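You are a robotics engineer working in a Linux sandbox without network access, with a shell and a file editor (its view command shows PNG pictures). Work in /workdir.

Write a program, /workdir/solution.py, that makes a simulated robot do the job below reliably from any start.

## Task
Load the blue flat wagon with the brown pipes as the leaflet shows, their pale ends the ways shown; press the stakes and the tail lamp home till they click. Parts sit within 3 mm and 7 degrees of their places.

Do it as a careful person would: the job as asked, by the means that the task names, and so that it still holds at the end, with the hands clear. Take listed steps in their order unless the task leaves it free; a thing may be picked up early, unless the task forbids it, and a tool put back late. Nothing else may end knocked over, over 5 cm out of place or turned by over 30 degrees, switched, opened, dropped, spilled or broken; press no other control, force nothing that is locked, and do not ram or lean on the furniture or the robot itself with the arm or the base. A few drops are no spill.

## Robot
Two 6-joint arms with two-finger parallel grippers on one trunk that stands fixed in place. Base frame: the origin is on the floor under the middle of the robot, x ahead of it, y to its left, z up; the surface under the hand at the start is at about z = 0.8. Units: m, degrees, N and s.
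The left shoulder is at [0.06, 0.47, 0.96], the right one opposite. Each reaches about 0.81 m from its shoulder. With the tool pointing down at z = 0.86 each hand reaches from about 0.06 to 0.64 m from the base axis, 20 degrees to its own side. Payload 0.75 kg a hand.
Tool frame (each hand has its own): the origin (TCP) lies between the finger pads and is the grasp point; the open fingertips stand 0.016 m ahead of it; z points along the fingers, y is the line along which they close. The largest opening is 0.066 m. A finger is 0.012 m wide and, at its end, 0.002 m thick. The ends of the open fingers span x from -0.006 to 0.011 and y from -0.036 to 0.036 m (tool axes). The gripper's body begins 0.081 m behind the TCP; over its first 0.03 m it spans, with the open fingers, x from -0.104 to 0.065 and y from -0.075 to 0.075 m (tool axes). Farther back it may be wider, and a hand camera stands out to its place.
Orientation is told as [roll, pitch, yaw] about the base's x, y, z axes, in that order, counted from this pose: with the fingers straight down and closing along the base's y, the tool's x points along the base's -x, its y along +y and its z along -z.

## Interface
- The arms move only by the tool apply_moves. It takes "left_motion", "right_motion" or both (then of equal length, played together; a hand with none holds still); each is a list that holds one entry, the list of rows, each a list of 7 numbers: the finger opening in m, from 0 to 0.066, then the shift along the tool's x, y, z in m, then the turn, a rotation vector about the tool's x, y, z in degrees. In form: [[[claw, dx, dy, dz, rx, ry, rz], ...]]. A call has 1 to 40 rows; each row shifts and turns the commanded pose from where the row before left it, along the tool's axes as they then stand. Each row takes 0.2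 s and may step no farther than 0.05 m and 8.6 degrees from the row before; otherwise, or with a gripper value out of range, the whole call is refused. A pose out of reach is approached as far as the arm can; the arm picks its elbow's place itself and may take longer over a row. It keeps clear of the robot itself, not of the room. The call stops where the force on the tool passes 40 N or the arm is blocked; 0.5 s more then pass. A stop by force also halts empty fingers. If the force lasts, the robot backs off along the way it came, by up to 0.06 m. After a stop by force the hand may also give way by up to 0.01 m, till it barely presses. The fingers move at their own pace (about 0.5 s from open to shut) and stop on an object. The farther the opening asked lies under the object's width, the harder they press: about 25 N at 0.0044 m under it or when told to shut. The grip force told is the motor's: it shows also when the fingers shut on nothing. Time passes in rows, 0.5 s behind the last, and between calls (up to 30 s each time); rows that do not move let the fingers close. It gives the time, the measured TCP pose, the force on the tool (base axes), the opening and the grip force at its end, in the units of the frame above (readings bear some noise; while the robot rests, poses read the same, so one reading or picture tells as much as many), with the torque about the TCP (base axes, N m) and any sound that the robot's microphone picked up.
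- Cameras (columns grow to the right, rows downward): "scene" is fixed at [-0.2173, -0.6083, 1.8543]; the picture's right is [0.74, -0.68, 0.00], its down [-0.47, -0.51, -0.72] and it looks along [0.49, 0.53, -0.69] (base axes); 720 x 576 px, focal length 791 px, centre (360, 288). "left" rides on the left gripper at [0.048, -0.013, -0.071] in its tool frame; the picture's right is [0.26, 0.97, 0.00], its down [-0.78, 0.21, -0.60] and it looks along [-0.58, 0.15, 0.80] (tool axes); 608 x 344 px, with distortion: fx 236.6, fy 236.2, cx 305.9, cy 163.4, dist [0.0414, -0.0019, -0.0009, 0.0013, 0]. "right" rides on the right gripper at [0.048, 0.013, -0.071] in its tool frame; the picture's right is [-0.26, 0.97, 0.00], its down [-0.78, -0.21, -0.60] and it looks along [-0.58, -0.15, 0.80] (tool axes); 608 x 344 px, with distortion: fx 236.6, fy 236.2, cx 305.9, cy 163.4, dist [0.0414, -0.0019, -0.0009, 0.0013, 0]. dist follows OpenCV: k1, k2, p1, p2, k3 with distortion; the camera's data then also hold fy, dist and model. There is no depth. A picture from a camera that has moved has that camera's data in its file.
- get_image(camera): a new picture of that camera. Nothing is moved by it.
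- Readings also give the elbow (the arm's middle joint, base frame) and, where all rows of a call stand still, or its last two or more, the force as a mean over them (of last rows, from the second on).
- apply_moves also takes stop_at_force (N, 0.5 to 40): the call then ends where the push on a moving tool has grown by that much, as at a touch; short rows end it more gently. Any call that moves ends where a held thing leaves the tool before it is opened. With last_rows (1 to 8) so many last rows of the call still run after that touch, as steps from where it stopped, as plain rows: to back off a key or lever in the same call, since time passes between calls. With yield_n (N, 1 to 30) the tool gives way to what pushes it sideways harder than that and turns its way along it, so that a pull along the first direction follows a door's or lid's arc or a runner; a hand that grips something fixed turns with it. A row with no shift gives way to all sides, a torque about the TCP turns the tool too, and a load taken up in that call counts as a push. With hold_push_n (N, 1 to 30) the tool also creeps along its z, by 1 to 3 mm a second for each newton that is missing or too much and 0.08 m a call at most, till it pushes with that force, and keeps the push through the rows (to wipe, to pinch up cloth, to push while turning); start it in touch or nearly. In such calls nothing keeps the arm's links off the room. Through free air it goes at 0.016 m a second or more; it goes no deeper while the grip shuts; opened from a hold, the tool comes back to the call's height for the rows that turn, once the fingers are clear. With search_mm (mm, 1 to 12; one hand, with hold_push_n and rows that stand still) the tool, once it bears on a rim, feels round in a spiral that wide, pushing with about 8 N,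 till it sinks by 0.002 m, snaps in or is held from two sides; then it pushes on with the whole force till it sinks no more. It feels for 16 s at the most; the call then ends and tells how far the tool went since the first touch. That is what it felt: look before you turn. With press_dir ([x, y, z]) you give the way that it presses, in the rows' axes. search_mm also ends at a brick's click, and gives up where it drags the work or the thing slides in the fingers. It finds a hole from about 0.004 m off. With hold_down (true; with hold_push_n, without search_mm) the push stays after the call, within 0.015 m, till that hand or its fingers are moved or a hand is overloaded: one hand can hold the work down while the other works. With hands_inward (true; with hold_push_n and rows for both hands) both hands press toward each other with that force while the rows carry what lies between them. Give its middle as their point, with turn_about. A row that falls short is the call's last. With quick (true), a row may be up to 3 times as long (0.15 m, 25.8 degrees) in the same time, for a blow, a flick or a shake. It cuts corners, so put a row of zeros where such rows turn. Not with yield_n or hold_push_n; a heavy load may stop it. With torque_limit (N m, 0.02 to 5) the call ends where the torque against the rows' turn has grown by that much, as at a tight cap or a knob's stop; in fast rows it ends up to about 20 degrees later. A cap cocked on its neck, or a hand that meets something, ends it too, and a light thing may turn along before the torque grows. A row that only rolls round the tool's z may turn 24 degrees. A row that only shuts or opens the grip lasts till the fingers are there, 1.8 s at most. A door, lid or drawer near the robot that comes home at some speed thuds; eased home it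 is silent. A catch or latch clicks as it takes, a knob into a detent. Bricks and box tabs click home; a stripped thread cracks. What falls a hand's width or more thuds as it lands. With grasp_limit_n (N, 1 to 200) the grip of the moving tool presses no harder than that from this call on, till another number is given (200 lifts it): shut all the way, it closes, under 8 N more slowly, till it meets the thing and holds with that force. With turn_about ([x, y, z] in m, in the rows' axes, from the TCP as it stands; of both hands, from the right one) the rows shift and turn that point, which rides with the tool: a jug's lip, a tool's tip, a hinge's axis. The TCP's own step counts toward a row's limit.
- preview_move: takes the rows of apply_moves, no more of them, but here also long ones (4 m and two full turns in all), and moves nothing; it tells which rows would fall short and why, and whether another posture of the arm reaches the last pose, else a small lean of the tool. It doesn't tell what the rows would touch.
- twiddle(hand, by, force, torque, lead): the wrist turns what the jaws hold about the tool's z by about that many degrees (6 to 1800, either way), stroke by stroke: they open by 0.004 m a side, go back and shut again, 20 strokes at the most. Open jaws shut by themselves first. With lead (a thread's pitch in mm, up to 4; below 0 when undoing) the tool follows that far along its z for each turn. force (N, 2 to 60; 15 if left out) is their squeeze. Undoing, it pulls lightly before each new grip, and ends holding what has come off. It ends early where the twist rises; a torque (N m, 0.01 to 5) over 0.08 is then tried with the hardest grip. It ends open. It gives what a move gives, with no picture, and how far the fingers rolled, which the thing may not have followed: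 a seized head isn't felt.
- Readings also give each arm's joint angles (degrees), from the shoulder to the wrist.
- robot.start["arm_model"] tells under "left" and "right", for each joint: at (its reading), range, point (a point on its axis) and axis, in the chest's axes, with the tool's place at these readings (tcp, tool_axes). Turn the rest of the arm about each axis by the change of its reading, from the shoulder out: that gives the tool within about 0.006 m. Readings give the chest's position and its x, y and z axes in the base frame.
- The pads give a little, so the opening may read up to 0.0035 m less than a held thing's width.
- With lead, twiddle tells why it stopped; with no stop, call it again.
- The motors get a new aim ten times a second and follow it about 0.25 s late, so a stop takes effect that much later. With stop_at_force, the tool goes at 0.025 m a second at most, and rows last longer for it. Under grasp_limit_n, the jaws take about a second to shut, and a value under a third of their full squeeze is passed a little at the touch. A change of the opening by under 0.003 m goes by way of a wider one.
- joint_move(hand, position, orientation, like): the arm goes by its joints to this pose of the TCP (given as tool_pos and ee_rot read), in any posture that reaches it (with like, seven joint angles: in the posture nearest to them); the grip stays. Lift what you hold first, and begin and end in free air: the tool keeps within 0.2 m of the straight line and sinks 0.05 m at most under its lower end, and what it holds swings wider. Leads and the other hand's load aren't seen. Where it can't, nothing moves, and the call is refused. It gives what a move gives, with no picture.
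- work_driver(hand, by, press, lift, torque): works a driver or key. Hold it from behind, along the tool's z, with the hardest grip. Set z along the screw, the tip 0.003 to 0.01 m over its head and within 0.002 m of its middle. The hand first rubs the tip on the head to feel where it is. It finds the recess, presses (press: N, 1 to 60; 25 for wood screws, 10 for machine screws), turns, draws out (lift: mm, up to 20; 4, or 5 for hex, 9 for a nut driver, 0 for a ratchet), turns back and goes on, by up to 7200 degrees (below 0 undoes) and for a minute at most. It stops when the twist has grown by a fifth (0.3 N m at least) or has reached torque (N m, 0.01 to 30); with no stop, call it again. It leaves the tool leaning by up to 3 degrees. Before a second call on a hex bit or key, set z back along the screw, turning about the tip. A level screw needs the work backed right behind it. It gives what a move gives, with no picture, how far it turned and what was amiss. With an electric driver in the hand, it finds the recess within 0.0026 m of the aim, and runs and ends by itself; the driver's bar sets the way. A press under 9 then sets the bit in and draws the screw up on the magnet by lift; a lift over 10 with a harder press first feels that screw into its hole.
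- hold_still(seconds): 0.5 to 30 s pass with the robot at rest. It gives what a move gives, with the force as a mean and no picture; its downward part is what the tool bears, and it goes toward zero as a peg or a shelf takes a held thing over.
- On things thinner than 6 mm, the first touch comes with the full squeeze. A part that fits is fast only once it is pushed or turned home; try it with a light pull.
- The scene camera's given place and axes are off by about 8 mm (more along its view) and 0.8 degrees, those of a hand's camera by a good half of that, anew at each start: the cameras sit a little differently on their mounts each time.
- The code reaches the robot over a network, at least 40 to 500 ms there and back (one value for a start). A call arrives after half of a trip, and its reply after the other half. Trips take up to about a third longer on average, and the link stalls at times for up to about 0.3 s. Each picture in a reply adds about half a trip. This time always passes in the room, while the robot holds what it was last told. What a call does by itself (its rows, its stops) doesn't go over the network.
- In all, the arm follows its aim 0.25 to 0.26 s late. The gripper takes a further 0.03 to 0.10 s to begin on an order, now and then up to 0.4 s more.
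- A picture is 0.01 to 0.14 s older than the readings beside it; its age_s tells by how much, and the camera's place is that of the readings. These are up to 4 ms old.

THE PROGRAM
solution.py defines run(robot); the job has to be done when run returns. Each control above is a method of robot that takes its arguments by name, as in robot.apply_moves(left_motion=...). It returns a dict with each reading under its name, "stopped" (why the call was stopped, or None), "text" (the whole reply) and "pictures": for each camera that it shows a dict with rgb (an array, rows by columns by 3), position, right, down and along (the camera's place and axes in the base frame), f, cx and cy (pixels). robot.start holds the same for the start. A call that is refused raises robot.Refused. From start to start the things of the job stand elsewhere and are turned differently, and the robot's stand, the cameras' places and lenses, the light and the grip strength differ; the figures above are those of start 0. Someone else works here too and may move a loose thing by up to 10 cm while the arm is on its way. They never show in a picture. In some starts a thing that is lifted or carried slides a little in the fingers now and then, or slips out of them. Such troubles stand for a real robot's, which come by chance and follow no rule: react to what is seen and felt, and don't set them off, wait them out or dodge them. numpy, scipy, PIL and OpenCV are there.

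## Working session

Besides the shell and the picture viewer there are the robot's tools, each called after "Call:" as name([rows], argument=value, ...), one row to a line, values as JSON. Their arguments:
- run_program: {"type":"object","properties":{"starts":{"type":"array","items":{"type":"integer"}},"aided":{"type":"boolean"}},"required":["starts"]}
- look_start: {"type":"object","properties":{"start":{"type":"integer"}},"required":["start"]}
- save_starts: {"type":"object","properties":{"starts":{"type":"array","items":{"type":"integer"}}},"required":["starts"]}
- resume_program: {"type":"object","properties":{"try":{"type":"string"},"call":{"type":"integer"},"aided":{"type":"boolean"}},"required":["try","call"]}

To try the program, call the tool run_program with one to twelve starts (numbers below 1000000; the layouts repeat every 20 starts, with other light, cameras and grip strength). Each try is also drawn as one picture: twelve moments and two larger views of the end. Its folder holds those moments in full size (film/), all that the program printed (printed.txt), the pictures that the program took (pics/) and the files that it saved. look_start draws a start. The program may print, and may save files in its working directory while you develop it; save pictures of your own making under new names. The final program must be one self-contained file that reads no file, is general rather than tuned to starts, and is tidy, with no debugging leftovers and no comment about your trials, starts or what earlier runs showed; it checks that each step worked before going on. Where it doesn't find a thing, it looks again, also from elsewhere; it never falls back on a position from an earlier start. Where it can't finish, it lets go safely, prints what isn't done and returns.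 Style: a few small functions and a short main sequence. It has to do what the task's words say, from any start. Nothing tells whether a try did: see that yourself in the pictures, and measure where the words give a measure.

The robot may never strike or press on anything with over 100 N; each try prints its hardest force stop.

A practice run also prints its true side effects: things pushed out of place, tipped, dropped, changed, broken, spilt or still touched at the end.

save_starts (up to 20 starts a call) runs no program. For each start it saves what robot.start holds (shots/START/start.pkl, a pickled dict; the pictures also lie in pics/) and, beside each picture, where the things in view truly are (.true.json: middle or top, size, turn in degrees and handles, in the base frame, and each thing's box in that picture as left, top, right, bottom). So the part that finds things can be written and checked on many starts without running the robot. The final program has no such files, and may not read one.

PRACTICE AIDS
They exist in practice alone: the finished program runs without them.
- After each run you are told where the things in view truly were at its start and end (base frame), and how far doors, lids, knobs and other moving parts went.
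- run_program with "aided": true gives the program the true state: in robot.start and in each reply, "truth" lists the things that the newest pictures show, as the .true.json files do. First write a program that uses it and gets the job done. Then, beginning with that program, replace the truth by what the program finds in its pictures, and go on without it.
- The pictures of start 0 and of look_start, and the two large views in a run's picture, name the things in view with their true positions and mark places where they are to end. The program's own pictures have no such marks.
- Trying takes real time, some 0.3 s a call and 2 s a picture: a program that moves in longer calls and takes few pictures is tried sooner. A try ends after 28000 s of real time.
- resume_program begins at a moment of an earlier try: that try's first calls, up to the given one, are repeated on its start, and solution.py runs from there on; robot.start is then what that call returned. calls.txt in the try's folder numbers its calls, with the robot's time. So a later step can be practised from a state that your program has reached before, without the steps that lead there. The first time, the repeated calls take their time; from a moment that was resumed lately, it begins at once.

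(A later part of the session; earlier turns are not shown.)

View /workdir/runs/013_start23/film.png

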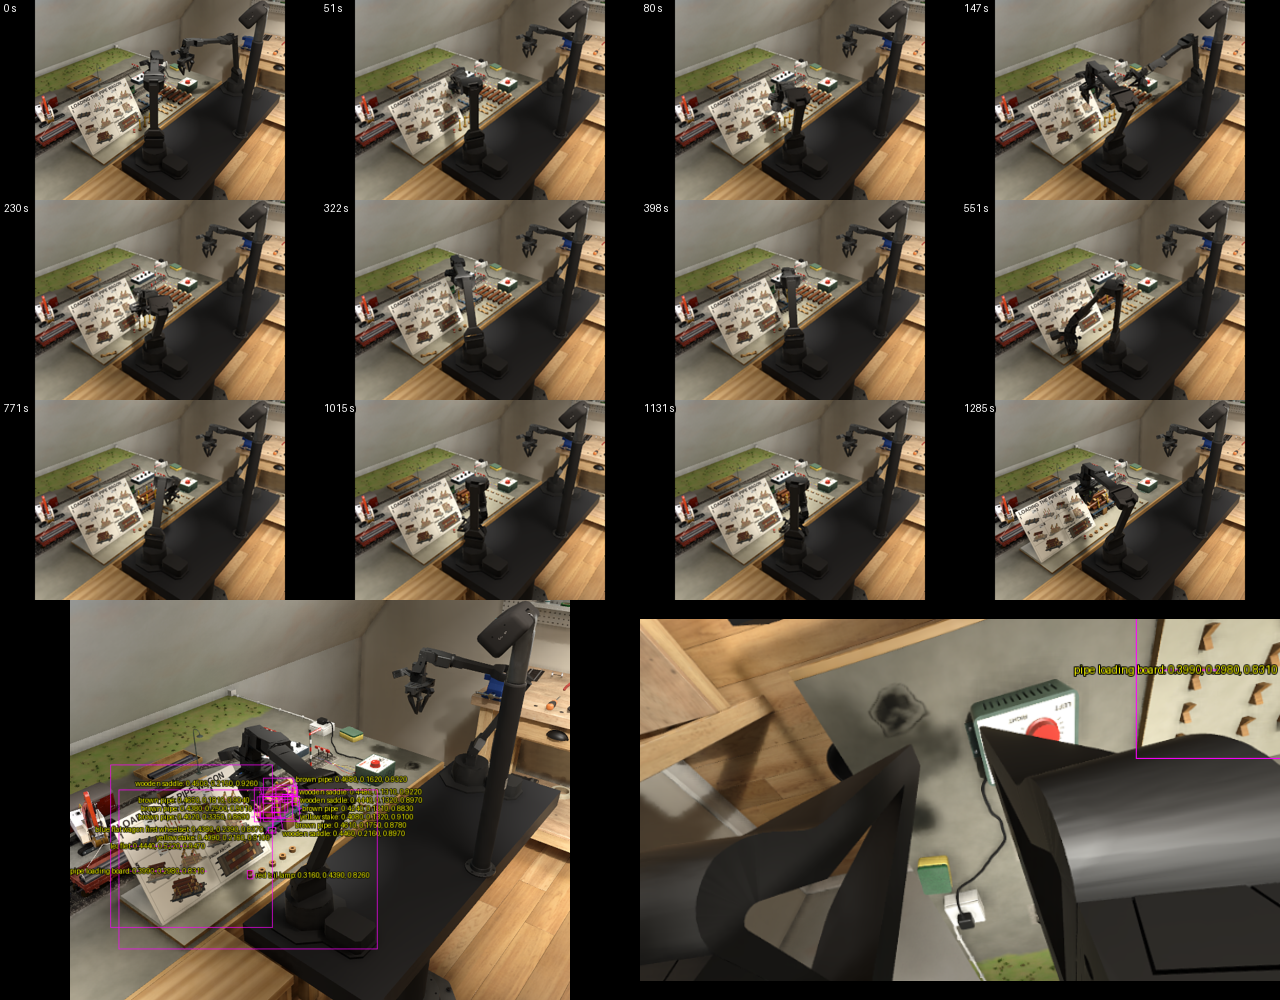

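```bash
cd /workdir && wc -l src/*.py && cat src/a_*.py src/b_*.py src/c_*.py
```

```text
  117 src/a_geometry.py
  168 src/b_vision.py
  250 src/c_arm.py
   80 src/d_scene.py
  204 src/e_parts.py
  159 src/f_motion.py
   72 src/g_bench.py
  150 src/h_plan.py
  191 src/i_handle.py
   97 src/j_main.py
   32 src/x_dev.py
 1520 total
"""Loads the pipe wagon as its leaflet shows.

Lengths are in mm and angles in degrees. Poses are 4x4 matrices in the wagon's frame: the origin
is on the loading board under the wagon's middle, y runs along the wagon away from its lamp pin,
z is up. Each arm finds its own place and joint errors in that frame by looking at the wagon.
"""
import contextlib
import copy
import itertools
from dataclasses import dataclass

import cv2
import numpy as np
from scipy.ndimage import gaussian_filter1d
from scipy.spatial.transform import Rotation


class Setback(Exception):
    """A step did not work out."""


# ---------------------------------------------------------------- poses and solids

X, Y, Z = np.eye(3)


def shift(x=0.0, y=0.0, z=0.0):
    place = np.stack(np.broadcast_arrays(x, y, z), -1)
    pose = np.tile(np.eye(4), place.shape[:-1] + (1, 1))
    pose[..., :3, 3] = place
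    return pose


def spin(axis, angle):
    angle = np.radians(angle)
    i, j = {"x": (1, 2), "y": (2, 0), "z": (0, 1)}[axis]
    pose = np.tile(np.eye(4), np.shape(angle) + (1, 1))
    pose[..., i, i] = pose[..., j, j] = np.cos(angle)
    pose[..., j, i], pose[..., i, j] = np.sin(angle), -np.sin(angle)
    return pose


def twist(step):
    """The pose for a shift followed by a rotation vector."""
    step = np.array(step, float)
    pose = shift(step[..., 0], step[..., 1], step[..., 2])
    pose[..., :3, :3] = Rotation.from_rotvec(step[..., 3:], degrees=True).as_matrix()
    return pose


def untwist(pose):
    turn = Rotation.from_matrix(pose[..., :3, :3].copy()).as_rotvec(degrees=True)
    return np.concatenate([pose[..., :3, 3], turn], -1)


def inv(pose):
    return np.linalg.inv(pose)


def norm(vector):
    return np.linalg.norm(vector, axis=-1)


def unit(vector):
    return vector / (norm(vector)[..., None] + 1e-12)


def moved(pose, points):
    return points @ np.swapaxes(pose[..., :3, :3], -1, -2) + pose[..., None, :3, 3]


def combinations(*values):
    """One flat array for each argument; together they run through all combinations."""
    return [grid.ravel().astype(float) for grid in np.meshgrid(*values, indexing="ij")]


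class Solid:
    """A box, or a cylinder about its z axis."""

    def __init__(self, pose, half, is_round=False):
        self.pose, self.half, self.is_round = pose, np.array(half, float), is_round
        self.extent = np.abs(pose[:3, :3]) @ self.half

    def at(self, pose):
        return Solid(pose @ self.pose, self.half, self.is_round)

    def distance(self, points):
        local = np.abs((points - self.pose[:3, 3]) @ self.pose[:3, :3])
        if self.is_round:
            over = np.stack([norm(local[..., :2]), local[..., 2]], -1) - self.half[1:]
        else:
            over = local - self.half
        return norm(np.maximum(over, 0)) + np.minimum(over.max(-1), 0)


def box(*spans):
    spans = np.array(spans, float)
    return Solid(shift(*spans.mean(1)), np.abs(spans[:, 1] - spans[:, 0]) / 2)


def post(x, y, radius, low, high):
    return Solid(shift(x, y, (low + high) / 2), [radius, radius, (high - low) / 2], True)


def distance(points, solids, limit=40.0):
    """How far each point is from the nearest solid, up to a limit."""
    flat = points.reshape(-1, 3)
    result = np.full(len(flat), limit)
    x, y, z = np.ascontiguousarray(flat.T)
    for solid in solids:
        (cx, cy, cz), (rx, ry, rz) = solid.pose[:3, 3], solid.extent + limit
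        near = np.flatnonzero((abs(z - cz) < rz) & (abs(y - cy) < ry) & (abs(x - cx) < rx))
        if len(near):
            result[near] = np.minimum(result[near], solid.distance(flat[near]))
    return result.reshape(points.shape[:-1])


# ---------------------------------------------------------------- fitting outlines to pictures

# How an edge shows: weights on the relative rise of red, green and blue towards the inside of
# the thing, and whether it is a thin dark line instead of a step.
BLUE = (-2, 0, 2, 0)
RED = (1.4, -1.4, 0, 0)
YELLOW = (0.4, 0.9, -1.3, 0)
BROWN = (2.6, -2, -0.6, 0)
WOOD = (2.2, 0.6, -1.5, 0)
DARK = (-0.67, -0.67, -0.67, 0)
SEAM = (2.8, 2.8, 2.8, 1)
COARSE = (5, 4, 3, 2, 2, 1.5, 1.2, 1, 0.8, 0.8)
FINE = (2, 1.5, 1.2, 1, 0.8, 0.8)


def edge(points, along, inward, look):
    columns = (points, along, inward, look)
    return np.hstack([np.broadcast_to(c, (len(points), np.shape(c)[-1])) for c in columns])


def line(start, end, inward, look, count):
    start, end = np.array(start, float), np.array(end, float)
    points = start + (np.arange(count)[:, None] + 0.5) / count * (end - start)
    return edge(points, unit(end - start), inward, look)


def circle(centre, radius, look, count=20):
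    out = spin("z", np.arange(count) * 360 / count)[:, :3, 0]
    return edge(centre + radius * out, np.cross(Z, out), -out, look)


class View:
    """A hand camera's picture, with the camera's pose and the pixels the fingers leave free."""

    def __init__(self, picture, q, width):
        self.lens = {key: picture[key] for key in ("f", "fy", "cx", "cy", "dist")}
        self.rgb, self.q, self.width = picture["rgb"], q, width
        self.free = np.ones(self.rgb.shape[:2], np.float32)
        self.pose = np.eye(4)

    def logarithm(self):
        return np.log(cv2.GaussianBlur(self.rgb.astype(np.float32), (0, 0), 0.5) + 12)

    def project(self, points):
        local = (points - self.pose[:3, 3]) @ self.pose[:3, :3]
        depth = np.maximum(local[..., 2], 1.0)
        x, y = local[..., 0] / depth, local[..., 1] / depth
        k1, k2, p1, p2, _ = self.lens["dist"]
        square = np.minimum(x * x + y * y, 4)
        scale = 1 + k1 * square + k2 * square ** 2
        u = x * scale + 2 * p1 * x * y + p2 * (square + 2 * x * x)
        v = y * scale + 2 * p2 * x * y + p1 * (square + 2 * y * y)
        return np.stack([self.lens["cx"] + self.lens["f"] * u,
                         self.lens["cy"] + self.lens["fy"] * v], -1)

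    def sees(self, points, solids=()):
        """Which points are in the picture and hidden neither by the fingers nor by solids."""
        seen = sample(self.free, self.project(points), cv2.BORDER_CONSTANT) > 0.99
        if solids and seen.any():
            to_eye = self.pose[:3, 3] - points[seen]
            steps = np.r_[1.5, 3:100:3, 100:300:8]
            steps = np.minimum(steps, norm(to_eye)[:, None])[..., None]
            rays = points[seen][:, None] + steps * unit(to_eye)[:, None]
            seen[seen] = distance(rays, solids, 1.0).min(1) > -0.7
        return seen


def sample(image, pixels, border=cv2.BORDER_REPLICATE):
    flat = np.clip(pixels.reshape(-1, 2), -1e4, 1e4).astype(np.float32)
    grid = np.pad(flat, ((0, 512 - len(flat) % 512), (0, 0))).reshape(-1, 512, 2)
    values = cv2.remap(image, grid, None, cv2.INTER_LINEAR, borderMode=border)
    return values.reshape(-1, *image.shape[2:])[:len(flat)].reshape(pixels.shape[:-1] + image.shape[2:])


def trace(view, edges, pose):
    """Edge points in the picture: pixels, pixels per mm of shift, and the ways along and inward."""
    points = moved(pose, edges[:, :3])
    pixels = view.project(points)
    slope = np.stack([view.project(points + 0.01 * axis) - pixels for axis in pose[:3, :3].T], -1) * 100
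    along = unit(np.einsum("nij,nj->ni", slope, edges[:, 3:6]))
    across = along[:, ::-1] * (-1, 1)
    return pixels, slope, along, across * np.sign(np.einsum("ni,nij,nj->n", across, slope, edges[:, 6:9]))[:, None]


def match(view, edges, pose, blur, thinning):
    """For each edge point: how far off the picture shows it, how clearly, and its derivatives."""
    pixels, slope, along, across = trace(view, edges, pose)
    offsets = np.arange(-int(3 * blur) - 4, int(3 * blur) + 4.1, 0.5)
    is_step = 1 - edges[:, 12:]
    path = pixels[:, None] + (offsets + thinning * is_step)[..., None] * across[:, None]
    colours = np.mean([sample(view.rgb, path + k * along[:, None]) for k in (-1.2, 0, 1.2)], 0) + 12
    rise = np.where(is_step[..., None], 6 * gaussian_filter1d(colours, 1.5, 1, order=1),
                    11 * gaussian_filter1d(colours, 1.7, 1, order=2))
    level = gaussian_filter1d(colours, 1.5, 1)
    response = np.maximum(np.einsum("nmc,nc->nm", 2 * rise[:, 5:-5] / (level[:, :-10] + level[:, 10:]), edges[:, 9:12]), 0)
    before, here, after = response[:, :-2], response[:, 1:-1], response[:, 2:]
    is_peak = (here >= before) & (here > after)
    peaks = offsets[6:-6] + is_peak * 0.25 * (before - after) / np.minimum(before + after - 2 * here, -1e-9)
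    votes = is_peak * np.minimum(here, 0.7) ** 2 * np.exp(-0.5 * (peaks / blur) ** 2)
    total = votes.sum(1)
    pull = np.einsum("ni,nij->nj", across, slope)
    jacobian = np.hstack([pull, np.radians(np.cross(edges[:, :3], pull)), is_step])
    return (votes * peaks).sum(1) / (total + 1e-9), total / (total + 0.15), jacobian


class Fit:
    """Moves outlines onto pictures, from a guess that may be off by `spread` in its own axes.

    Blur makes things look a little fatter or thinner than they are; that is fitted too.
    """

    def __init__(self, sights, guess, spread, blurs=COARSE, start=None):
        prior = np.diag(1 / np.square([*spread, 0.4]))
        sights = [(view, edges) for view, edges in sights if len(edges)]
        self.pose = guess if start is None else start
        self.support, self.share, self.thinning, information = 0.0, 0.0, 0.0, 0.0
        for blur in blurs if sights else ():
            matches = [match(view, edges, self.pose, blur, self.thinning) for view, edges in sights]
            error, weight, jacobian = map(np.concatenate, zip(*matches))
            trust = weight / (1 + len(weight) / 25) / min(blur, 1) ** 2 * 4
            information = jacobian.T @ (jacobian * trust[:, None])
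            drift = np.r_[untwist(inv(guess) @ self.pose), self.thinning]
            step = np.linalg.solve(information + prior, jacobian.T @ (trust * error) - prior @ drift)
            self.pose, self.thinning = self.pose @ twist(step[:6]), np.clip(self.thinning + step[6], -1.2, 1.2)
            self.support, self.share = weight.sum(), weight.mean()
        self.covariance = np.linalg.inv(information + prior)[:6, :6]


class ColourMap:
    """How much each pixel of a view looks like each material, and how far its ray goes."""

    def __init__(self, view, tint, solids):
        self.view = view
        red, yellow = np.moveaxis(-np.diff(view.logarithm()) - tint, -1, 0)
        maps = {"yellow": np.clip((yellow - red - 0.18) / 0.2, 0, 1),
                "red": np.clip((red - yellow - 0.33) / 0.2, 0, 1)}
        maps["brown"] = np.clip((red - 0.7 * yellow - 0.06) / 0.08, 0, 1) * (1 - maps["red"])
        maps["wood"] = np.clip((red + yellow - 0.08) / 0.15, 0, 1) * np.clip(1 - sum(maps.values()), 0, 1)
        self.maps = {name: cv2.GaussianBlur(np.uint8(255 * image), (0, 0), 1) for name, image in maps.items()}
        lens, (rows, columns) = view.lens, view.free.shape
        matrix = np.array([(lens["f"], 0, lens["cx"]), (0, lens["fy"], lens["cy"]), (0, 0, 1)])
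        pixels = np.stack(np.meshgrid(np.arange(1.5, columns, 4), np.arange(1.5, rows, 4)), -1)
        flat = cv2.undistortPoints(pixels.reshape(-1, 1, 2), matrix, np.array(lens["dist"]))[:, 0]
        rays, depth = unit(np.c_[flat, np.ones(len(flat))]) @ view.pose[:3, :3].T, np.zeros(len(flat))
        for _ in range(24):
            depth += distance(view.pose[:3, 3] + depth[:, None] * rays, solids, 50.0)
        self.depth = view.free * cv2.resize(depth.reshape(pixels.shape[:2]).astype(np.float32), (columns, rows))

    def clearness(self, points, pixels):
        span = norm(points - self.view.pose[:3, 3])
        return (span < sample(self.depth, pixels) * 1.02) * np.minimum(200 / span, 1.2) ** 3

    def erase(self, centres, radii):
        sizes = self.view.lens["f"] * (radii + 1.5) / np.maximum((centres - self.view.pose[:3, 3]) @ self.view.pose[:3, 2], 50)
        for pixel, size in zip(np.clip(self.view.project(centres), -3e3, 3e3), sizes):
            for image in self.maps.values():
                cv2.circle(image, np.int32(pixel).tolist(), int(size) + 1, 0, -1)


def evidence(maps, colour, points):
    """How much points have a colour in the pictures that show them."""
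    total, weights = 0.0, 0.06
    for colours in maps:
        pixels = colours.view.project(points)
        weight = colours.clearness(points, pixels)
        total, weights = total + weight * sample(colours.maps[colour], pixels) / 255, weights + weight
    return total / weights

# ---------------------------------------------------------------- the arms

UPPER_ARM, FOREARM, HAND = np.array([59.55, 0, 300]), 300.0, 199.7
JOINT_LOW = np.array([-170, -95, 24, -170, 7, -172])
JOINT_HIGH = np.array([170, 68, 165, 170, 122, 172])
WIDE_OPEN = 66.0
# A finger's section by its z in the tool frame: z, its two ends in x, its inner and outer face.
FINGER = np.array([(-62, -24, 32, 4, 24), (-30, -17, 22, 4, 19.5), (-12, -11, 14.5, 2.5, 14.1),
                   (16, -1.1, 8.4, 0, 2.3)])


def links(side, q):
    """The poses of elbow, wrist and tool, from the shoulder."""
    q = np.moveaxis(q, -1, 0)
    elbow = spin("z", side * q[0]) @ spin("y", q[1]) @ shift(*UPPER_ARM) @ spin("y", q[2] - 90)
    wrist = elbow @ shift(x=FOREARM) @ spin("x", side * q[3]) @ spin("y", q[4])
    return elbow, wrist, wrist @ spin("x", side * q[5]) @ spin("y", 90) @ shift(z=HAND)


def joints(side, tool):
    """The joint angles for a tool pose given from the shoulder; NaN where it is too far."""
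    x, y, z = np.moveaxis(tool[..., :3, 3] - HAND * tool[..., :3, 2], -1, 0)
    span, upper = np.sqrt(x * x + y * y + z * z), norm(UPPER_ARM)
    crank, heading = np.degrees(np.arctan2(UPPER_ARM[0], UPPER_ARM[2])), np.degrees(np.arctan2(y, x))
    with np.errstate(invalid="ignore"):
        lift = np.arccos((upper ** 2 + span ** 2 - FOREARM ** 2) / (2 * upper * span))
        bend = np.arccos((span ** 2 - upper ** 2 - FOREARM ** 2) / (2 * upper * FOREARM))
    lean, bend = np.degrees(np.arctan2(np.hypot(x, y), z) - lift) - crank, np.degrees(bend) + crank
    m = spin("y", 90 - lean - bend) @ spin("z", -heading) @ tool @ spin("y", -90)
    wrist = np.degrees([side * np.arctan2(m[..., 1, 0], -m[..., 2, 0]),
                        np.arccos(np.clip(m[..., 0, 0], -1, 1)),
                        side * np.arctan2(m[..., 0, 1], m[..., 0, 2])])
    return np.stack([side * heading, lean, bend, *wrist], -1)


def finger_section(z):
    return [np.interp(z, FINGER[:, 0], column) for column in FINGER.T[1:]]


def finger_outline(width):
    edges = []
    for s in (-1, 1):
        y = s * width / 2
        edges += [line((8.42, y + s * 2.3, 16), (14.15, y + s * 14.11, -12), -X, DARK, 24),
                  line((7.5, y, 16), (0, y, 16), s * Y, DARK, 10),
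                  line((-1.12, y, 16), (-15.45, y + s * 3.77, -25), X, DARK, 30)]
    return np.vstack(edges)


def hand_balls(side):
    """Balls that fill the shut hand: x, y, z, radius, and which way each goes as the hand opens."""
    balls = []
    for z in (15, 13, 10.5, 7, 2, -4, -11, -19, -28, -38, -49, -60):
        low, high, inner, outer = finger_section(z)
        r = (outer - inner) / 2
        for x in np.linspace(low + 0.8 * r, high - 0.8 * r, 3):
            balls += [(x, s * (inner + r), z, r, s) for s in (-1, 1)]
    balls += [(x, y, -92, 22, 0) for x in (-12, 16) for y in np.linspace(-60, 60, 6)]
    balls += [(55, 13 * side, -77, 17, 0), (45, 13 * side, -100, 20, 0)]
    balls += [(x, 0, z, 28, 0) for x in (-82, -55) for z in (-108, -128)]
    balls += [(0, 0, z, 39, 0) for z in (-130, -160, -190)]
    return np.array(balls)


class Joints:
    """Learns how far each joint rests from its aim, by its load and the way it last moved."""

    def __init__(self):
        self.gain = np.array([(0, 0, 0.33, 0), (2.6, 0, 0.35, 1.1), (3.4, 0, 0.4, 1.1),
                              (6, 0, 0.25, 2), (6, 0, 0.25, 2), (0, 0, 0.3, 0)])
        self.doubt = np.array([np.diag(np.square([s, 0.2, 0.12, s / 2])) for s in (0, 1, 1, 6, 6, 0)])

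    @staticmethod
    def terms(side, q, way):
        elbow, wrist, tool = links(side, q[..., None, :] + np.vstack([np.zeros(6), 0.01 * np.eye(6)]))
        height = 0.3 * elbow[..., 2, 3] + 0.4 * wrist[..., 2, 3] + 0.3 * tool[..., 2, 3]
        load = np.degrees(height[..., :1] - height[..., 1:]) / 10
        return np.stack([load, np.ones_like(load), -way + 0 * load, -way * abs(load)], -1)

    def lag(self, side, q, way):
        return (self.terms(side, q, way) * self.gain).sum(-1)

    def learn(self, side, q, way, lag):
        for j, terms in enumerate(self.terms(side, q, way)):
            doubt = self.doubt[j] + np.diag(np.square([0, 0.02, 0.015, 0]))
            gain = doubt @ terms / (terms @ doubt @ terms + 0.2 ** 2)
            if way[j]:
                self.gain[j] += gain * np.clip(lag[j] - terms @ self.gain[j], -1, 1)
                self.doubt[j] = doubt - np.outer(gain, terms @ doubt)


class Arm:
    """One arm with its camera, and what it has learnt about its own errors."""

    def __init__(self, robot, name):
        self.robot, self.name, self.side = robot, name, -1 if name == "left" else 1
        start = robot.start
        self.shoulder = np.round(1000 * np.array(start["chest position"])) + (60, -470 * self.side, 0)
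        self.aim, self.opening, self.has_clicked = None, WIDE_OPEN, False
        self.read(start)
        self.soft, self.balls, self.sightings = Joints(), hand_balls(self.side), []
        self.given_mount = inv(links(self.side, self.q)[2]) @ self.told_camera(start["pictures"][name])
        self.mount = self.given_mount
        # The shoulder's place, the offsets of the joints and a small twist of the hand.
        self.errors = np.r_[self.shoulder - (0, 0, BOARD_HEIGHT), np.zeros(12)]
        # What it holds, posed in the tool frame: as last seen, and as it is expected to sit.
        self.load, self.hold = None, None
        self.tint, self.last_view = None, None

    def read(self, reply):
        turn = Rotation.from_euler("xyz", reply[self.name + "_ee_rot"], degrees=True).as_matrix()
        tool = shift(*(1000 * np.array(reply[self.name + "_tool_pos"]) - self.shoulder))
        tool[:3, :3] = turn * (-1, 1, -1)
        self.q = joints(self.side, tool)
        self.width = 1000 * reply[self.name + "_width"]
        self.has_clicked |= any(sound in str(reply.get("heard")) for sound in ("snap", "click"))
        self.force, self.reply = np.array(reply[self.name + "_contact_force"]), reply  # DBG

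    def told_camera(self, picture):
        pose = shift(*(1000 * np.array(picture["position"]) - self.shoulder))
        axes = np.array([picture["right"], picture["down"], picture["along"]]).T
        pose[:3, :3] = Rotation.from_matrix(axes).as_matrix()
        return pose

    def tool(self, q=None, errors=None):
        q, errors = self.q if q is None else q, self.errors if errors is None else errors
        return shift(*errors[:3]) @ links(self.side, q + errors[3:9])[2] @ twist(errors[9:])

    def solve(self, tool, reserve=0.0):
        """The joint readings that put the tool at a pose; NaN where the arm cannot."""
        q = joints(self.side, shift(*-self.errors[:3]) @ tool @ inv(twist(self.errors[9:])))
        q = q - self.errors[3:9]
        return np.where(((q > JOINT_LOW + reserve) & (q < JOINT_HIGH - reserve)).all(-1, keepdims=True), q, np.nan)

    def body(self, q, opening):
        """Centres and radii of balls that fill hand and arm."""
        elbow, wrist, _ = links(self.side, q + self.errors[3:9])
        hand = moved(self.tool(q), self.balls[:, :3] + np.outer(self.balls[:, 4], Y) * opening / 2)
        forearm = moved(elbow, np.outer(np.linspace(0, FOREARM, 7), X))
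        upper = elbow[..., None, :3, 3] * np.linspace(0.3, 0.85, 4)[:, None]
        limbs = np.concatenate([forearm, upper], -2) + self.errors[:3]
        return np.concatenate([hand, limbs], -2), np.r_[self.balls[:, 3], np.full(11, 42)]

    def take_command(self):
        """Gives the arm an aim that is known exactly, where it stands."""
        self.aim = self.q - self.soft.lag(self.side, self.q, 0)
        pose = links(self.side, self.aim)[2]
        turn = Rotation.from_matrix(pose[:3, :3] * (-1, 1, -1)).as_euler("xyz", degrees=True)
        self.read(self.robot.joint_move(hand=self.name, orientation=turn.tolist(),
                                        position=((pose[:3, 3] + self.shoulder) / 1000).tolist()))

    def send(self, aims):
        """Plays joint aims as rows."""
        poses = links(self.side, np.vstack([self.aim, aims]))[2]
        rows = []
        for step in untwist(inv(poses[:-1]) @ poses[1:]):
            count = int(max(norm(step[:3]) / 49, norm(step[3:]) / 8.5)) + 1
            parts = twist(np.outer(np.arange(count + 1) / count, step))
            rows += [[self.opening / 1000, *(row[:3] / 1000), *row[3:]]
                     for row in untwist(inv(parts[:-1]) @ parts[1:])]
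        for first in range(0, len(rows), 40):
            motion = {self.name + "_motion": [np.array(rows[first:first + 40]).tolist()]}
            reply = self.robot.apply_moves(**motion)
            self.read(reply)
            if reply["stopped"]:
                self.take_command()
                raise Setback(f"the {self.name} arm was stopped ({reply['stopped']})")
        self.aim = aims[-1]

    def grip(self, opening):
        if opening != self.opening:
            self.opening = opening
            self.send(np.array([self.aim] * 3))

    def follow(self, path, touching=False):
        """Moves along joint readings, one a row, aiming past the joints' sag and friction."""
        if np.isnan(path).any():
            raise Setback("the place is out of reach")
        ways, last, way = [], self.q, np.zeros(6)
        for q in path:
            moving = abs(q - last) > 0.03
            way, last = np.where(moving, np.sign(q - last), way), np.where(moving, q, last)
            ways.append(way)
        self.send(path - self.soft.lag(self.side, path, np.array(ways)))
        if not touching:
            self.soft.learn(self.side, self.q, way, self.q - self.aim)
        note("follow", self.name, path[-1], way, self.q, self.aim, self.force, self.reply[self.name + "_ft_torque"], touching, None)  # DBG

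    def look(self):
        picture = self.robot.get_image(camera=self.name)["pictures"][self.name]
        view = View(picture, joints(self.side, self.told_camera(picture) @ inv(self.given_mount)), self.width)
        self.locate(view)
        self.last_view = view
        note("view", self.name, view)  # DBG
        return view

    def locate(self, view, fingers=(-1, 1)):
        """Gives a picture its pose and masks the fingers in it."""
        view.pose = self.mount
        view.free[:] = 0
        view.free[3:-3, 3:-3] = 1
        for s in fingers:
            for levels in ((16, -12), (-12, -30), (-30, -45)):
                corners = [(x, s * (view.width / 2 + y), z) for z in levels for section in [finger_section(z)]
                           for x in section[:2] for y in section[2:]]
                hull = cv2.convexHull(np.clip(view.project(np.array(corners)), -3e3, 3e3).astype(np.int32))
                cv2.fillConvexPoly(view.free, hull, 0)
                cv2.polylines(view.free, [hull], True, 0, 6)
        view.pose = self.tool(view.q) @ self.mount

    def find_fingers(self, views):
        """Finds how the camera sits on the hand from the fingers, which stay dark in all pictures."""
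        mean = np.mean([view.rgb for view in views], 0).astype(np.float32)
        view = View({**views[0].lens, "rgb": np.minimum(mean, 130) + 25}, None, WIDE_OPEN)
        view.pose = self.given_mount
        edges = finger_outline(WIDE_OPEN)
        light = cv2.GaussianBlur(np.clip((mean.max(2) - 35) / 35, 0, 1), (0, 0), 1)
        places = np.stack(combinations(*[np.arange(-18, 18.1, step) for step in (1, 1, 2)]), -1)
        pixels, inward = view.project(edges[::2, :3] + places[:, None]), trace(view, edges[::2], np.eye(4))[3]
        contrast = sample(light, pixels - 3 * inward) - 2 * sample(light, pixels + 3 * inward)
        fit = Fit([(view, edges)], shift(*places[contrast.mean(1).argmax()]), (5, 5, 5, 0.4, 0.4, 0.4))
        note("fingers", self.name, untwist(fit.pose), fit.share)  # DBG
        if fit.share < 0.5:
            raise Setback(f"the {self.name} camera does not show the fingers")
        self.mount = inv(fit.pose) @ self.given_mount
        note("mount", self.name, self.mount)  # DBG

    def calibrate(self, view, fit):
        """Adds a sighting of the wagon and fits the arm's errors to all sightings."""
        floor = np.diag(np.square([0.25, 0.25, 0.25, 0.1, 0.1, 0.1]))
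        whiten = np.linalg.cholesky(np.linalg.inv(fit.covariance + floor)).T
        self.sightings.append((view.q, inv(view.pose) @ fit.pose, whiten))
        q, wagon, whiten = map(np.array, zip(*self.sightings))
        usual = np.r_[self.errors[:2], self.shoulder[2] - BOARD_HEIGHT, np.zeros(12)]
        spread = np.r_[100, 100, 6, np.full(6, 2.5), np.full(3, 2.0), np.full(3, 0.5)]

        def misfit(errors):
            return np.einsum("nij,nj->ni", whiten, untwist(self.tool(q, errors) @ self.mount @ wagon))

        for round_ in range(6):
            now = misfit(self.errors)
            weight = 1 / np.sqrt(1 + (round_ > 1) * np.square(now).sum(1, keepdims=True) / 25)
            slopes = [(weight * (misfit(self.errors + 0.01 * e) - now)).ravel() * 100 for e in np.eye(15)]
            system = np.vstack([np.transpose(slopes), np.diag(1 / spread)])
            wanted = np.r_[-(weight * now).ravel(), (usual - self.errors) / spread]
            self.errors = self.errors + np.linalg.lstsq(system, wanted, rcond=None)[0]
        self.locate(view)
        note("calibrated", self.name, self.errors, norm(now))  # DBG
```

```bash
cd /workdir && cat src/d_*.py src/e_*.py
```

```text
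# ---------------------------------------------------------------- the wagon and its surroundings

BOARD_HEIGHT = 814.0
DECK, SOCKET_TOP, STAKE_TOP = 51.4, 63.0, 132.0
SOCKETS = [(x, y) for x in (38, -38) for y in (-42, 42)]
PIN = (0, -99)
BOARD = ((-188, 99), (-314, 560))
CRADLES = [(-162 + 47 * number, -224) for number in range(6)]
LEAFLET = Solid(shift(-19, 342, 128) @ spin("y", 30) @ shift(x=2), (4, 213, 151))
WAGON = [box((-44.5, 44.5), (-111, 111), (36, DECK)), box((-36, 36), (-124, 124), (0, 46)),
         *[post(x, y, 7, DECK, SOCKET_TOP) for x, y in SOCKETS],
         *[box((-32, 32), (y - 6, y + 6), (DECK, 57)) for y in (-42, 42)],
         *[box((-7, 7), (y - 6, y + 6), (DECK, 63)) for y in (-42, 42)],
         post(*PIN, 2, DECK, 63)]
FIXTURES = [box((-230, 900), (-900, 900), (-100, 0)),
            LEAFLET, box((10, 130), (135, 550), (0, 160)),
            *[box((s * 44, s * 57), (-21, 21), (0, 48)) for s in (-1, 1)],
            *[box((-34, 34), (s * 124, s * 134), (0, 52)) for s in (-1, 1)],
            *[box((x - 13, x + 13), (y + d - 4, y + d + 4), (0, 10)) for x, y in CRADLES for d in (-42, 42)],
            post(121, -231, 9, 0, 205), box((110, 130), (-300, -215), (170, 205)),
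            box((100, 128), (-240, -162), (0, 6)), box((110, 135), (-215, -160), (0, 65)),
            box((-115, 5), (-480, -338), (0, 75)),
            box((160, 230), (-110, 150), (0, 110))]


def wagon_outline():
    edges = [circle((*PIN, 52.2), 8, RED)]
    for s in (-1, 1):
        for low, high in ((-105, -55), (-30, 30), (55, 105)):
            edges += [line((s * 41.4, low, DECK), (s * 41.4, high, DECK), s * X, BLUE, 12),
                      line((s * 44.5, low, DECK), (s * 44.5, high, DECK), -s * X, BLUE, 12)]
        edges += [line((-40, s * 108, DECK), (40, s * 108, DECK), s * Y, BLUE, 18),
                  line((-40, s * 111, DECK), (40, s * 111, DECK), -s * Y, BLUE, 18)]
    for x, y in SOCKETS:
        edges += [circle((x, y, SOCKET_TOP), 4.2, DARK), circle((x, y, SOCKET_TOP), 7.5, BLUE)]
    edges += [line((-40, y, DECK), (40, y, DECK), Y, SEAM, 12) for y in range(-100, 101, 10)
              if abs(y) != 40]
    return np.vstack(edges)


WAGON_OUTLINE = wagon_outline()


def fit_wagon(view, solids, spread, guess=np.eye(4), blurs=COARSE, stakes=()):
    points = moved(guess, WAGON_OUTLINE[:, :3])
    steep = unit(view.pose[:3, 3] - points)[:, 2] > 0.25
    edges = [WAGON_OUTLINE[steep & view.sees(points, [solid.at(guess) for solid in solids])]]
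    edges += [stake.edges(view, solids, np.eye(4))[0] for stake in stakes]
    return Fit([(view, np.vstack(edges))], guess, spread, blurs)


def search_wagon(view, centre, reach):
    """Fits the wagon, which may be anywhere within `reach` of a point."""
    colour = view.logarithm()
    colour -= np.median(colour[view.free > 0], 0)
    lit = view.free * (view.rgb.max(2) > 35)
    blue = cv2.GaussianBlur(np.clip((colour[..., 2] - colour[..., 0] - 0.15) / 0.3, 0, 1) * lit, (0, 0), 1.5)
    red = cv2.GaussianBlur(np.clip((colour[..., 0] - colour[..., 1] - 0.4) / 0.3, 0, 1) * lit, (0, 0), 1.5)
    frame = [(x, y, 59) for x in range(-40, 41, 10) for y in (-42, 42)]
    frame += [(x, y, DECK) for x in (-43, 43) for y in range(-100, 101, 25)]
    frame += [(x, y, DECK) for x in (-30, 0, 30) for y in (-110, 110)]
    planks = [(x, y, DECK) for x in (-25, 0, 25) for y in (-90, -65, -20, 0, 20, 65, 90)]
    span = np.arange(-reach, reach + 1, 6)
    x, y, z, yaw = combinations(centre[0] + span, centre[1] + span, (-20, 0, 20), np.arange(-12, 13, 4))
    poses = shift(x, y, z) @ spin("z", yaw)
    poses = poses[sample(blue, view.project(moved(poses, np.array(frame[6:12])))).mean(1) > 0.15]
    if not len(poses):
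        return None
    score = sum(weight * sample(image, view.project(moved(poses, np.array(points))), cv2.BORDER_CONSTANT).mean(1)
                for image, points, weight in ((blue, frame, 1), (blue, planks, -1), (red, [(*PIN, 53)], 0.15)))
    fits = []
    for guess in poses[np.argsort(-score)[:6]]:
        for tilt in ((0, 0), (5, 0), (-5, 0), (0, 5), (0, -5)):
            fit = fit_wagon(view, (), (20, 20, 20, 5, 5, 5), guess @ shift(z=DECK) @ twist((0, 0, 0, *tilt, 0)) @ shift(z=-DECK))
            fits.append(fit_wagon(view, (), (20, 20, 20, 5, 5, 5), fit.pose, FINE))
    best = max(fits, key=lambda fit: fit.support * fit.share)
    note("search", untwist(best.pose), best.support, best.share, score.max())  # DBG
    return best if best.support > 60 and best.share > 0.35 else None



# ---------------------------------------------------------------- the parts (long axis: x)

UPRIGHT = spin("y", -90)
PADS = shift(3.5, 0, 8)
ROLLS, HALF_TURN = spin("x", np.arange(0, 360, 12)), spin("z", np.array([0, 180]))
# The top of half a saddle, as x and z from its middle: hump, groove and shoulder.
SADDLE_TOP = np.array([(0, 6), (4.4, 6), (19, -3.2), (31, 5.5)])
SADDLE_SIDE, RING_TOP, RING_RADIUS, RING_HOLE = 6.9, 5.8, 7.5, 4.5


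def rod(radius, start, end):
    return post(0, 0, radius, start, end).at(spin("y", 90))


def rod_outline(eye, radius, start, end, look, ends=(-1, 1), spacing=3.0):
    """The silhouette of a cylinder round the x axis."""
    facing = np.degrees(np.arctan2(eye[2], eye[1]))
    grazing = np.degrees(np.arccos(min(radius / (norm(eye[1:]) + 1e-9), 1)))
    edges = [line(start * X + radius * out, end * X + radius * out, -out, look, int((end - start) / spacing))
             for out in spin("x", facing + np.array([-grazing, grazing]))[:, :3, 1]]
    for side in ends:
        out = spin("x", np.arange(0, 360, 15))[:, :3, 1]
        rim = (start if side < 0 else end) * X + radius * out
        on_silhouette = (((eye - rim) * out).sum(1) > 0) != (side * (eye - rim)[:, 0] > 0)
        edges.append(edge(rim, np.cross(X, out), -out - side * X, look)[on_silhouette])
    return np.vstack(edges)


def stake_outline(eye):
    return np.vstack([rod_outline(eye, 3.7, -39, 39, YELLOW, (), 2),
                      rod_outline(eye, 3.4, -39.8, 39.8, YELLOW, spacing=100)])


def pipe_outline(eye):
    return np.vstack([rod_outline(eye, 10.45, -75, 60, BROWN, (-1,), 4),
                      rod_outline(eye, 12.6, 62, 75, WOOD, (1,))])


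def lamp_outline(eye):
    return np.vstack([rod_outline(eye, 6.7, -12, -5, RED, spacing=1.5),
                      rod_outline(eye, 6.7, 4, 9, RED, spacing=1.5)])


def saddle_outline(eye):
    edges = []
    for end, s in itertools.product((-1, 1), repeat=2):
        profile = SADDLE_TOP if s * eye[1] < SADDLE_SIDE else [(0, -6), (31, -6)]
        edges += [line((end * x0, SADDLE_SIDE * s, z0), (end * x1, SADDLE_SIDE * s, z1), -s * Y, WOOD,
                       int((x1 - x0) / 2.4)) for (x0, z0), (x1, z1) in zip(profile, profile[1:])]
    for x in (-38, 38):
        rim = circle((x, 0, RING_TOP), RING_RADIUS, WOOD, 24)
        rim[((eye - rim[:, :3]) * rim[:, 6:9]).sum(1) < 0, 2] = -6
        edges += [rim[abs(rim[:, 0]) > 34], circle((x, 0, RING_TOP), RING_HOLE, np.negative(WOOD), 24)]
    return np.vstack(edges)


def marks(colour, weight, xs, ys=0, zs=0):
    """Points of a part that have a colour, or with a weight below zero have not."""
    return colour, weight, np.stack(combinations(xs, ys, zs), -1)


def balls(xs, radius):
    return np.stack(combinations(xs, 0, 0, radius), -1)


def holds(places, leans, depths):
    """Poses of a part in the tool frame, with one of its places between the pads."""
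    place, lean, depth = combinations(places, leans, depths)
    return shift(3.5, 0, depth) @ spin("y", lean) @ shift(x=-place)


@dataclass(eq=False)
class Kind:
    name: str
    count: int
    width: float
    solids: list
    balls: np.ndarray
    outline: object
    colours: list
    rests: list          # how it stands or lies on a level place, the usual way first
    turns: np.ndarray    # the turns that leave it as it is
    holds: np.ndarray


STAKE = Kind("stake", 4, 8, [rod(4, -40, 40)], balls(np.linspace(-36, 36, 13), 4), stake_outline,
             [marks("yellow", 1, range(-24, 37, 10)), marks("yellow", -0.5, (-10, 20), (-9, 9))],
             [shift(z=40) @ UPRIGHT, shift(z=4)], (HALF_TURN[:, None] @ ROLLS).reshape(-1, 4, 4),
             holds((0, 14, 28), np.arange(34, 147, 7), (8, 16.5)))
PIPE = Kind("pipe", 6, 21, [rod(10.5, -75, 62), rod(12.7, 62, 75)],
            np.vstack([balls(np.linspace(-66, 54, 13), 10.5), balls(65, 13)]), pipe_outline,
            [marks("brown", 0.8, range(-68, 58, 18), (-5, 5)), marks("brown", -0.5, (-55, -20, 20, 50), (-18, 18)),
             marks("brown", -0.3, (-84, 71)), marks("wood", 0.2, 69, (-6, 0, 6)), marks("wood", -0.15, -82, (-6, 0, 6))],
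            [shift(z=16), shift(z=11.5)], ROLLS,
            holds((-66, -58, -25, -12, 0, 12, 25, 50), np.r_[-50:51:10, 130:231:10], (8, 12)))
SADDLE = Kind("saddle", 4, 14.5, [box((-31, 31), (-7, 7), (-6, -3)), box((-9, 9), (-7, 7), (-6, 4)),
                                *[post(x, 0, 7, -6, RING_TOP) for x in (-38, 38)]],
              balls(np.linspace(-39, 39, 11), 6), saddle_outline,
              [marks("wood", 0.8, range(-28, 29, 8), (-3, 3), 1), marks("wood", 0.2, (-38, 38), (-5.5, 5.5), 1),
               marks("wood", -0.6, (-30, -10, 10, 30), (-14, 14)), marks("wood", -0.3, (-52, 52))],
              [shift(z=6)], HALF_TURN, holds(0, np.arange(120, 241, 5), (11.5, 13, 14.5)))
LAMP = Kind("lamp", 1, 14, [rod(7, -12, 9), rod(3, 9, 12)], balls((-5, 4), 7), lamp_outline,
            [marks("red", 1, (7, 9), (-3, 3), (-3, 3)), marks("red", -0.6, 8, (-13, 13), (-13, 13))],
            [shift(z=12) @ UPRIGHT, shift(z=7)], ROLLS, holds(3, np.arange(34, 147, 7), (9, 12)))
KINDS = (STAKE, PIPE, SADDLE, LAMP)


@dataclass(eq=False)
class Part:
    kind: Kind
    pose: np.ndarray

    def solids(self):
        return [solid.at(self.pose) for solid in self.kind.solids]

    def balls(self):
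        return np.c_[moved(self.pose, self.kind.balls[:, :3]), self.kind.balls[:, 3]]

    def is_on_wagon(self):
        x, y, z = self.pose[:3, 3]
        return abs(x) < 50 and abs(y) < 125 and z > DECK

    def rise(self):
        """How far it has to go straight up to come free."""
        between_stakes = self.is_on_wagon() and self.kind in (PIPE, SADDLE)
        return max(24.0, between_stakes * (STAKE_TOP + 18 - self.pose[2, 3]))

    def opening(self):
        return self.kind.width + (6 if self.is_on_wagon() or self.kind is SADDLE or self.pose[0, 3] > 80 else 9)

    def edges(self, view, solids, frame):
        """Its outline as a view shows it, in the axes of a frame, and the share that is not hidden."""
        edges = self.kind.outline((inv(self.pose) @ view.pose)[:3, 3])
        seen = view.sees(moved(self.pose, edges[:, :3]), solids + self.solids())
        edges, inside = edges[seen], inv(frame) @ self.pose
        edges[:, :3] = moved(inside, edges[:, :3])
        edges[:, 3:9] = (edges[:, 3:9].reshape(-1, 3) @ inside[:3, :3].T).reshape(-1, 6)
        return edges, seen.mean()


def fit_part(views, part, frame, spread, solids, blurs=COARSE):
    """Fits a part whose pose is as doubtful as `spread` in the axes of `frame`."""
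    inside, pose = inv(frame) @ part.pose, frame
    for schedule in (blurs, FINE):
        edges, seen = zip(*[Part(part.kind, pose @ inside).edges(view, solids, pose) for view in views])
        fit = Fit(zip(views, edges), frame, spread, schedule, pose)
        pose = fit.pose
    fit.pose, fit.seen = pose @ inside, max(seen)
    return fit


def likeness(maps, kind, poses):
    return sum(weight * evidence(maps, colour, moved(poses, points)).mean(-1)
               for colour, weight, points in kind.colours)


def board_tint(views):
    """The board's colour in one camera, from its brightest and greyest pixels."""
    points = np.stack(combinations(*[np.arange(*span, 8) for span in BOARD], 0), -1)
    colour = np.vstack([sample(view.logarithm(), view.project(points[view.sees(points, WAGON + [LEAFLET])]))
                        for view in views])
    tint = -np.diff(colour[colour.sum(1) > np.median(colour.sum(1))], axis=1)
    return np.median(tint[tint.sum(1) < np.percentile(tint.sum(1), 60)], 0)


def candidates(maps, kind, ground):
    """Poses on points of the ground where the colours suit a kind of part, and a bonus for usual ones."""
    colour, _, points = kind.colours[0]
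    poses, bonus = [], []
    for rest in kind.rests:
        places = ground[evidence(maps, colour, ground + moved(rest, points).mean(0) * Z) > 0.3]
        yaws = np.zeros(1) if rest[2, 0] > 0.5 else np.arange(0, 180 if kind is SADDLE else 360, 5)
        found = (shift(*places.T)[:, None] @ spin("z", yaws) @ rest).reshape(-1, 4, 4)
        for point in points[[2, -3]]:
            found = found[evidence(maps, colour, moved(found, point[None])[:, 0]) > 0.15]
        poses.append(found)
        bonus.append(np.full(len(found), 0.15 * (rest[2, 0] > 0.5)))
    return np.concatenate(poses), np.concatenate(bonus)


def search_parts(maps, kind, count, ground, solids):
    """Up to `count` parts of a kind that stand or lie on the given ground."""
    (poses, bonus), parts = candidates(maps, kind, ground), []
    for _ in range(count + 4):
        scores = likeness(maps, kind, poses) + bonus
        poses, bonus, scores = (values[scores > 0.4] for values in (poses, bonus, scores))
        if len(parts) == count or not len(poses):
            break
        part = Part(kind, poses[scores.argmax()])
        centres = part.balls()[:, :3]
        best = sorted(maps, key=lambda colours: -colours.clearness(centres, colours.view.project(centres)).sum())
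        fit = fit_part([colours.view for colours in best[:3]], part, shift(*part.pose[:3, 3]),
                       (4, 4, 1, 0.5, 0.5, 5), solids + [solid for other in parts for solid in other.solids()])
        note("found", kind.name, fit.pose[:3, 3], fit.pose[:3, 0], scores.max(), fit.share, fit.seen)  # DBG
        if fit.share > 0.3:
            part.pose = fit.pose
            parts.append(part)
            for colours in maps:
                colours.erase(part.balls()[:, :3], part.balls()[:, 3])
        apart = distance(poses[:, :3, 3], part.solids()) > 5
        poses, bonus = poses[apart], bonus[apart]
    return parts
```

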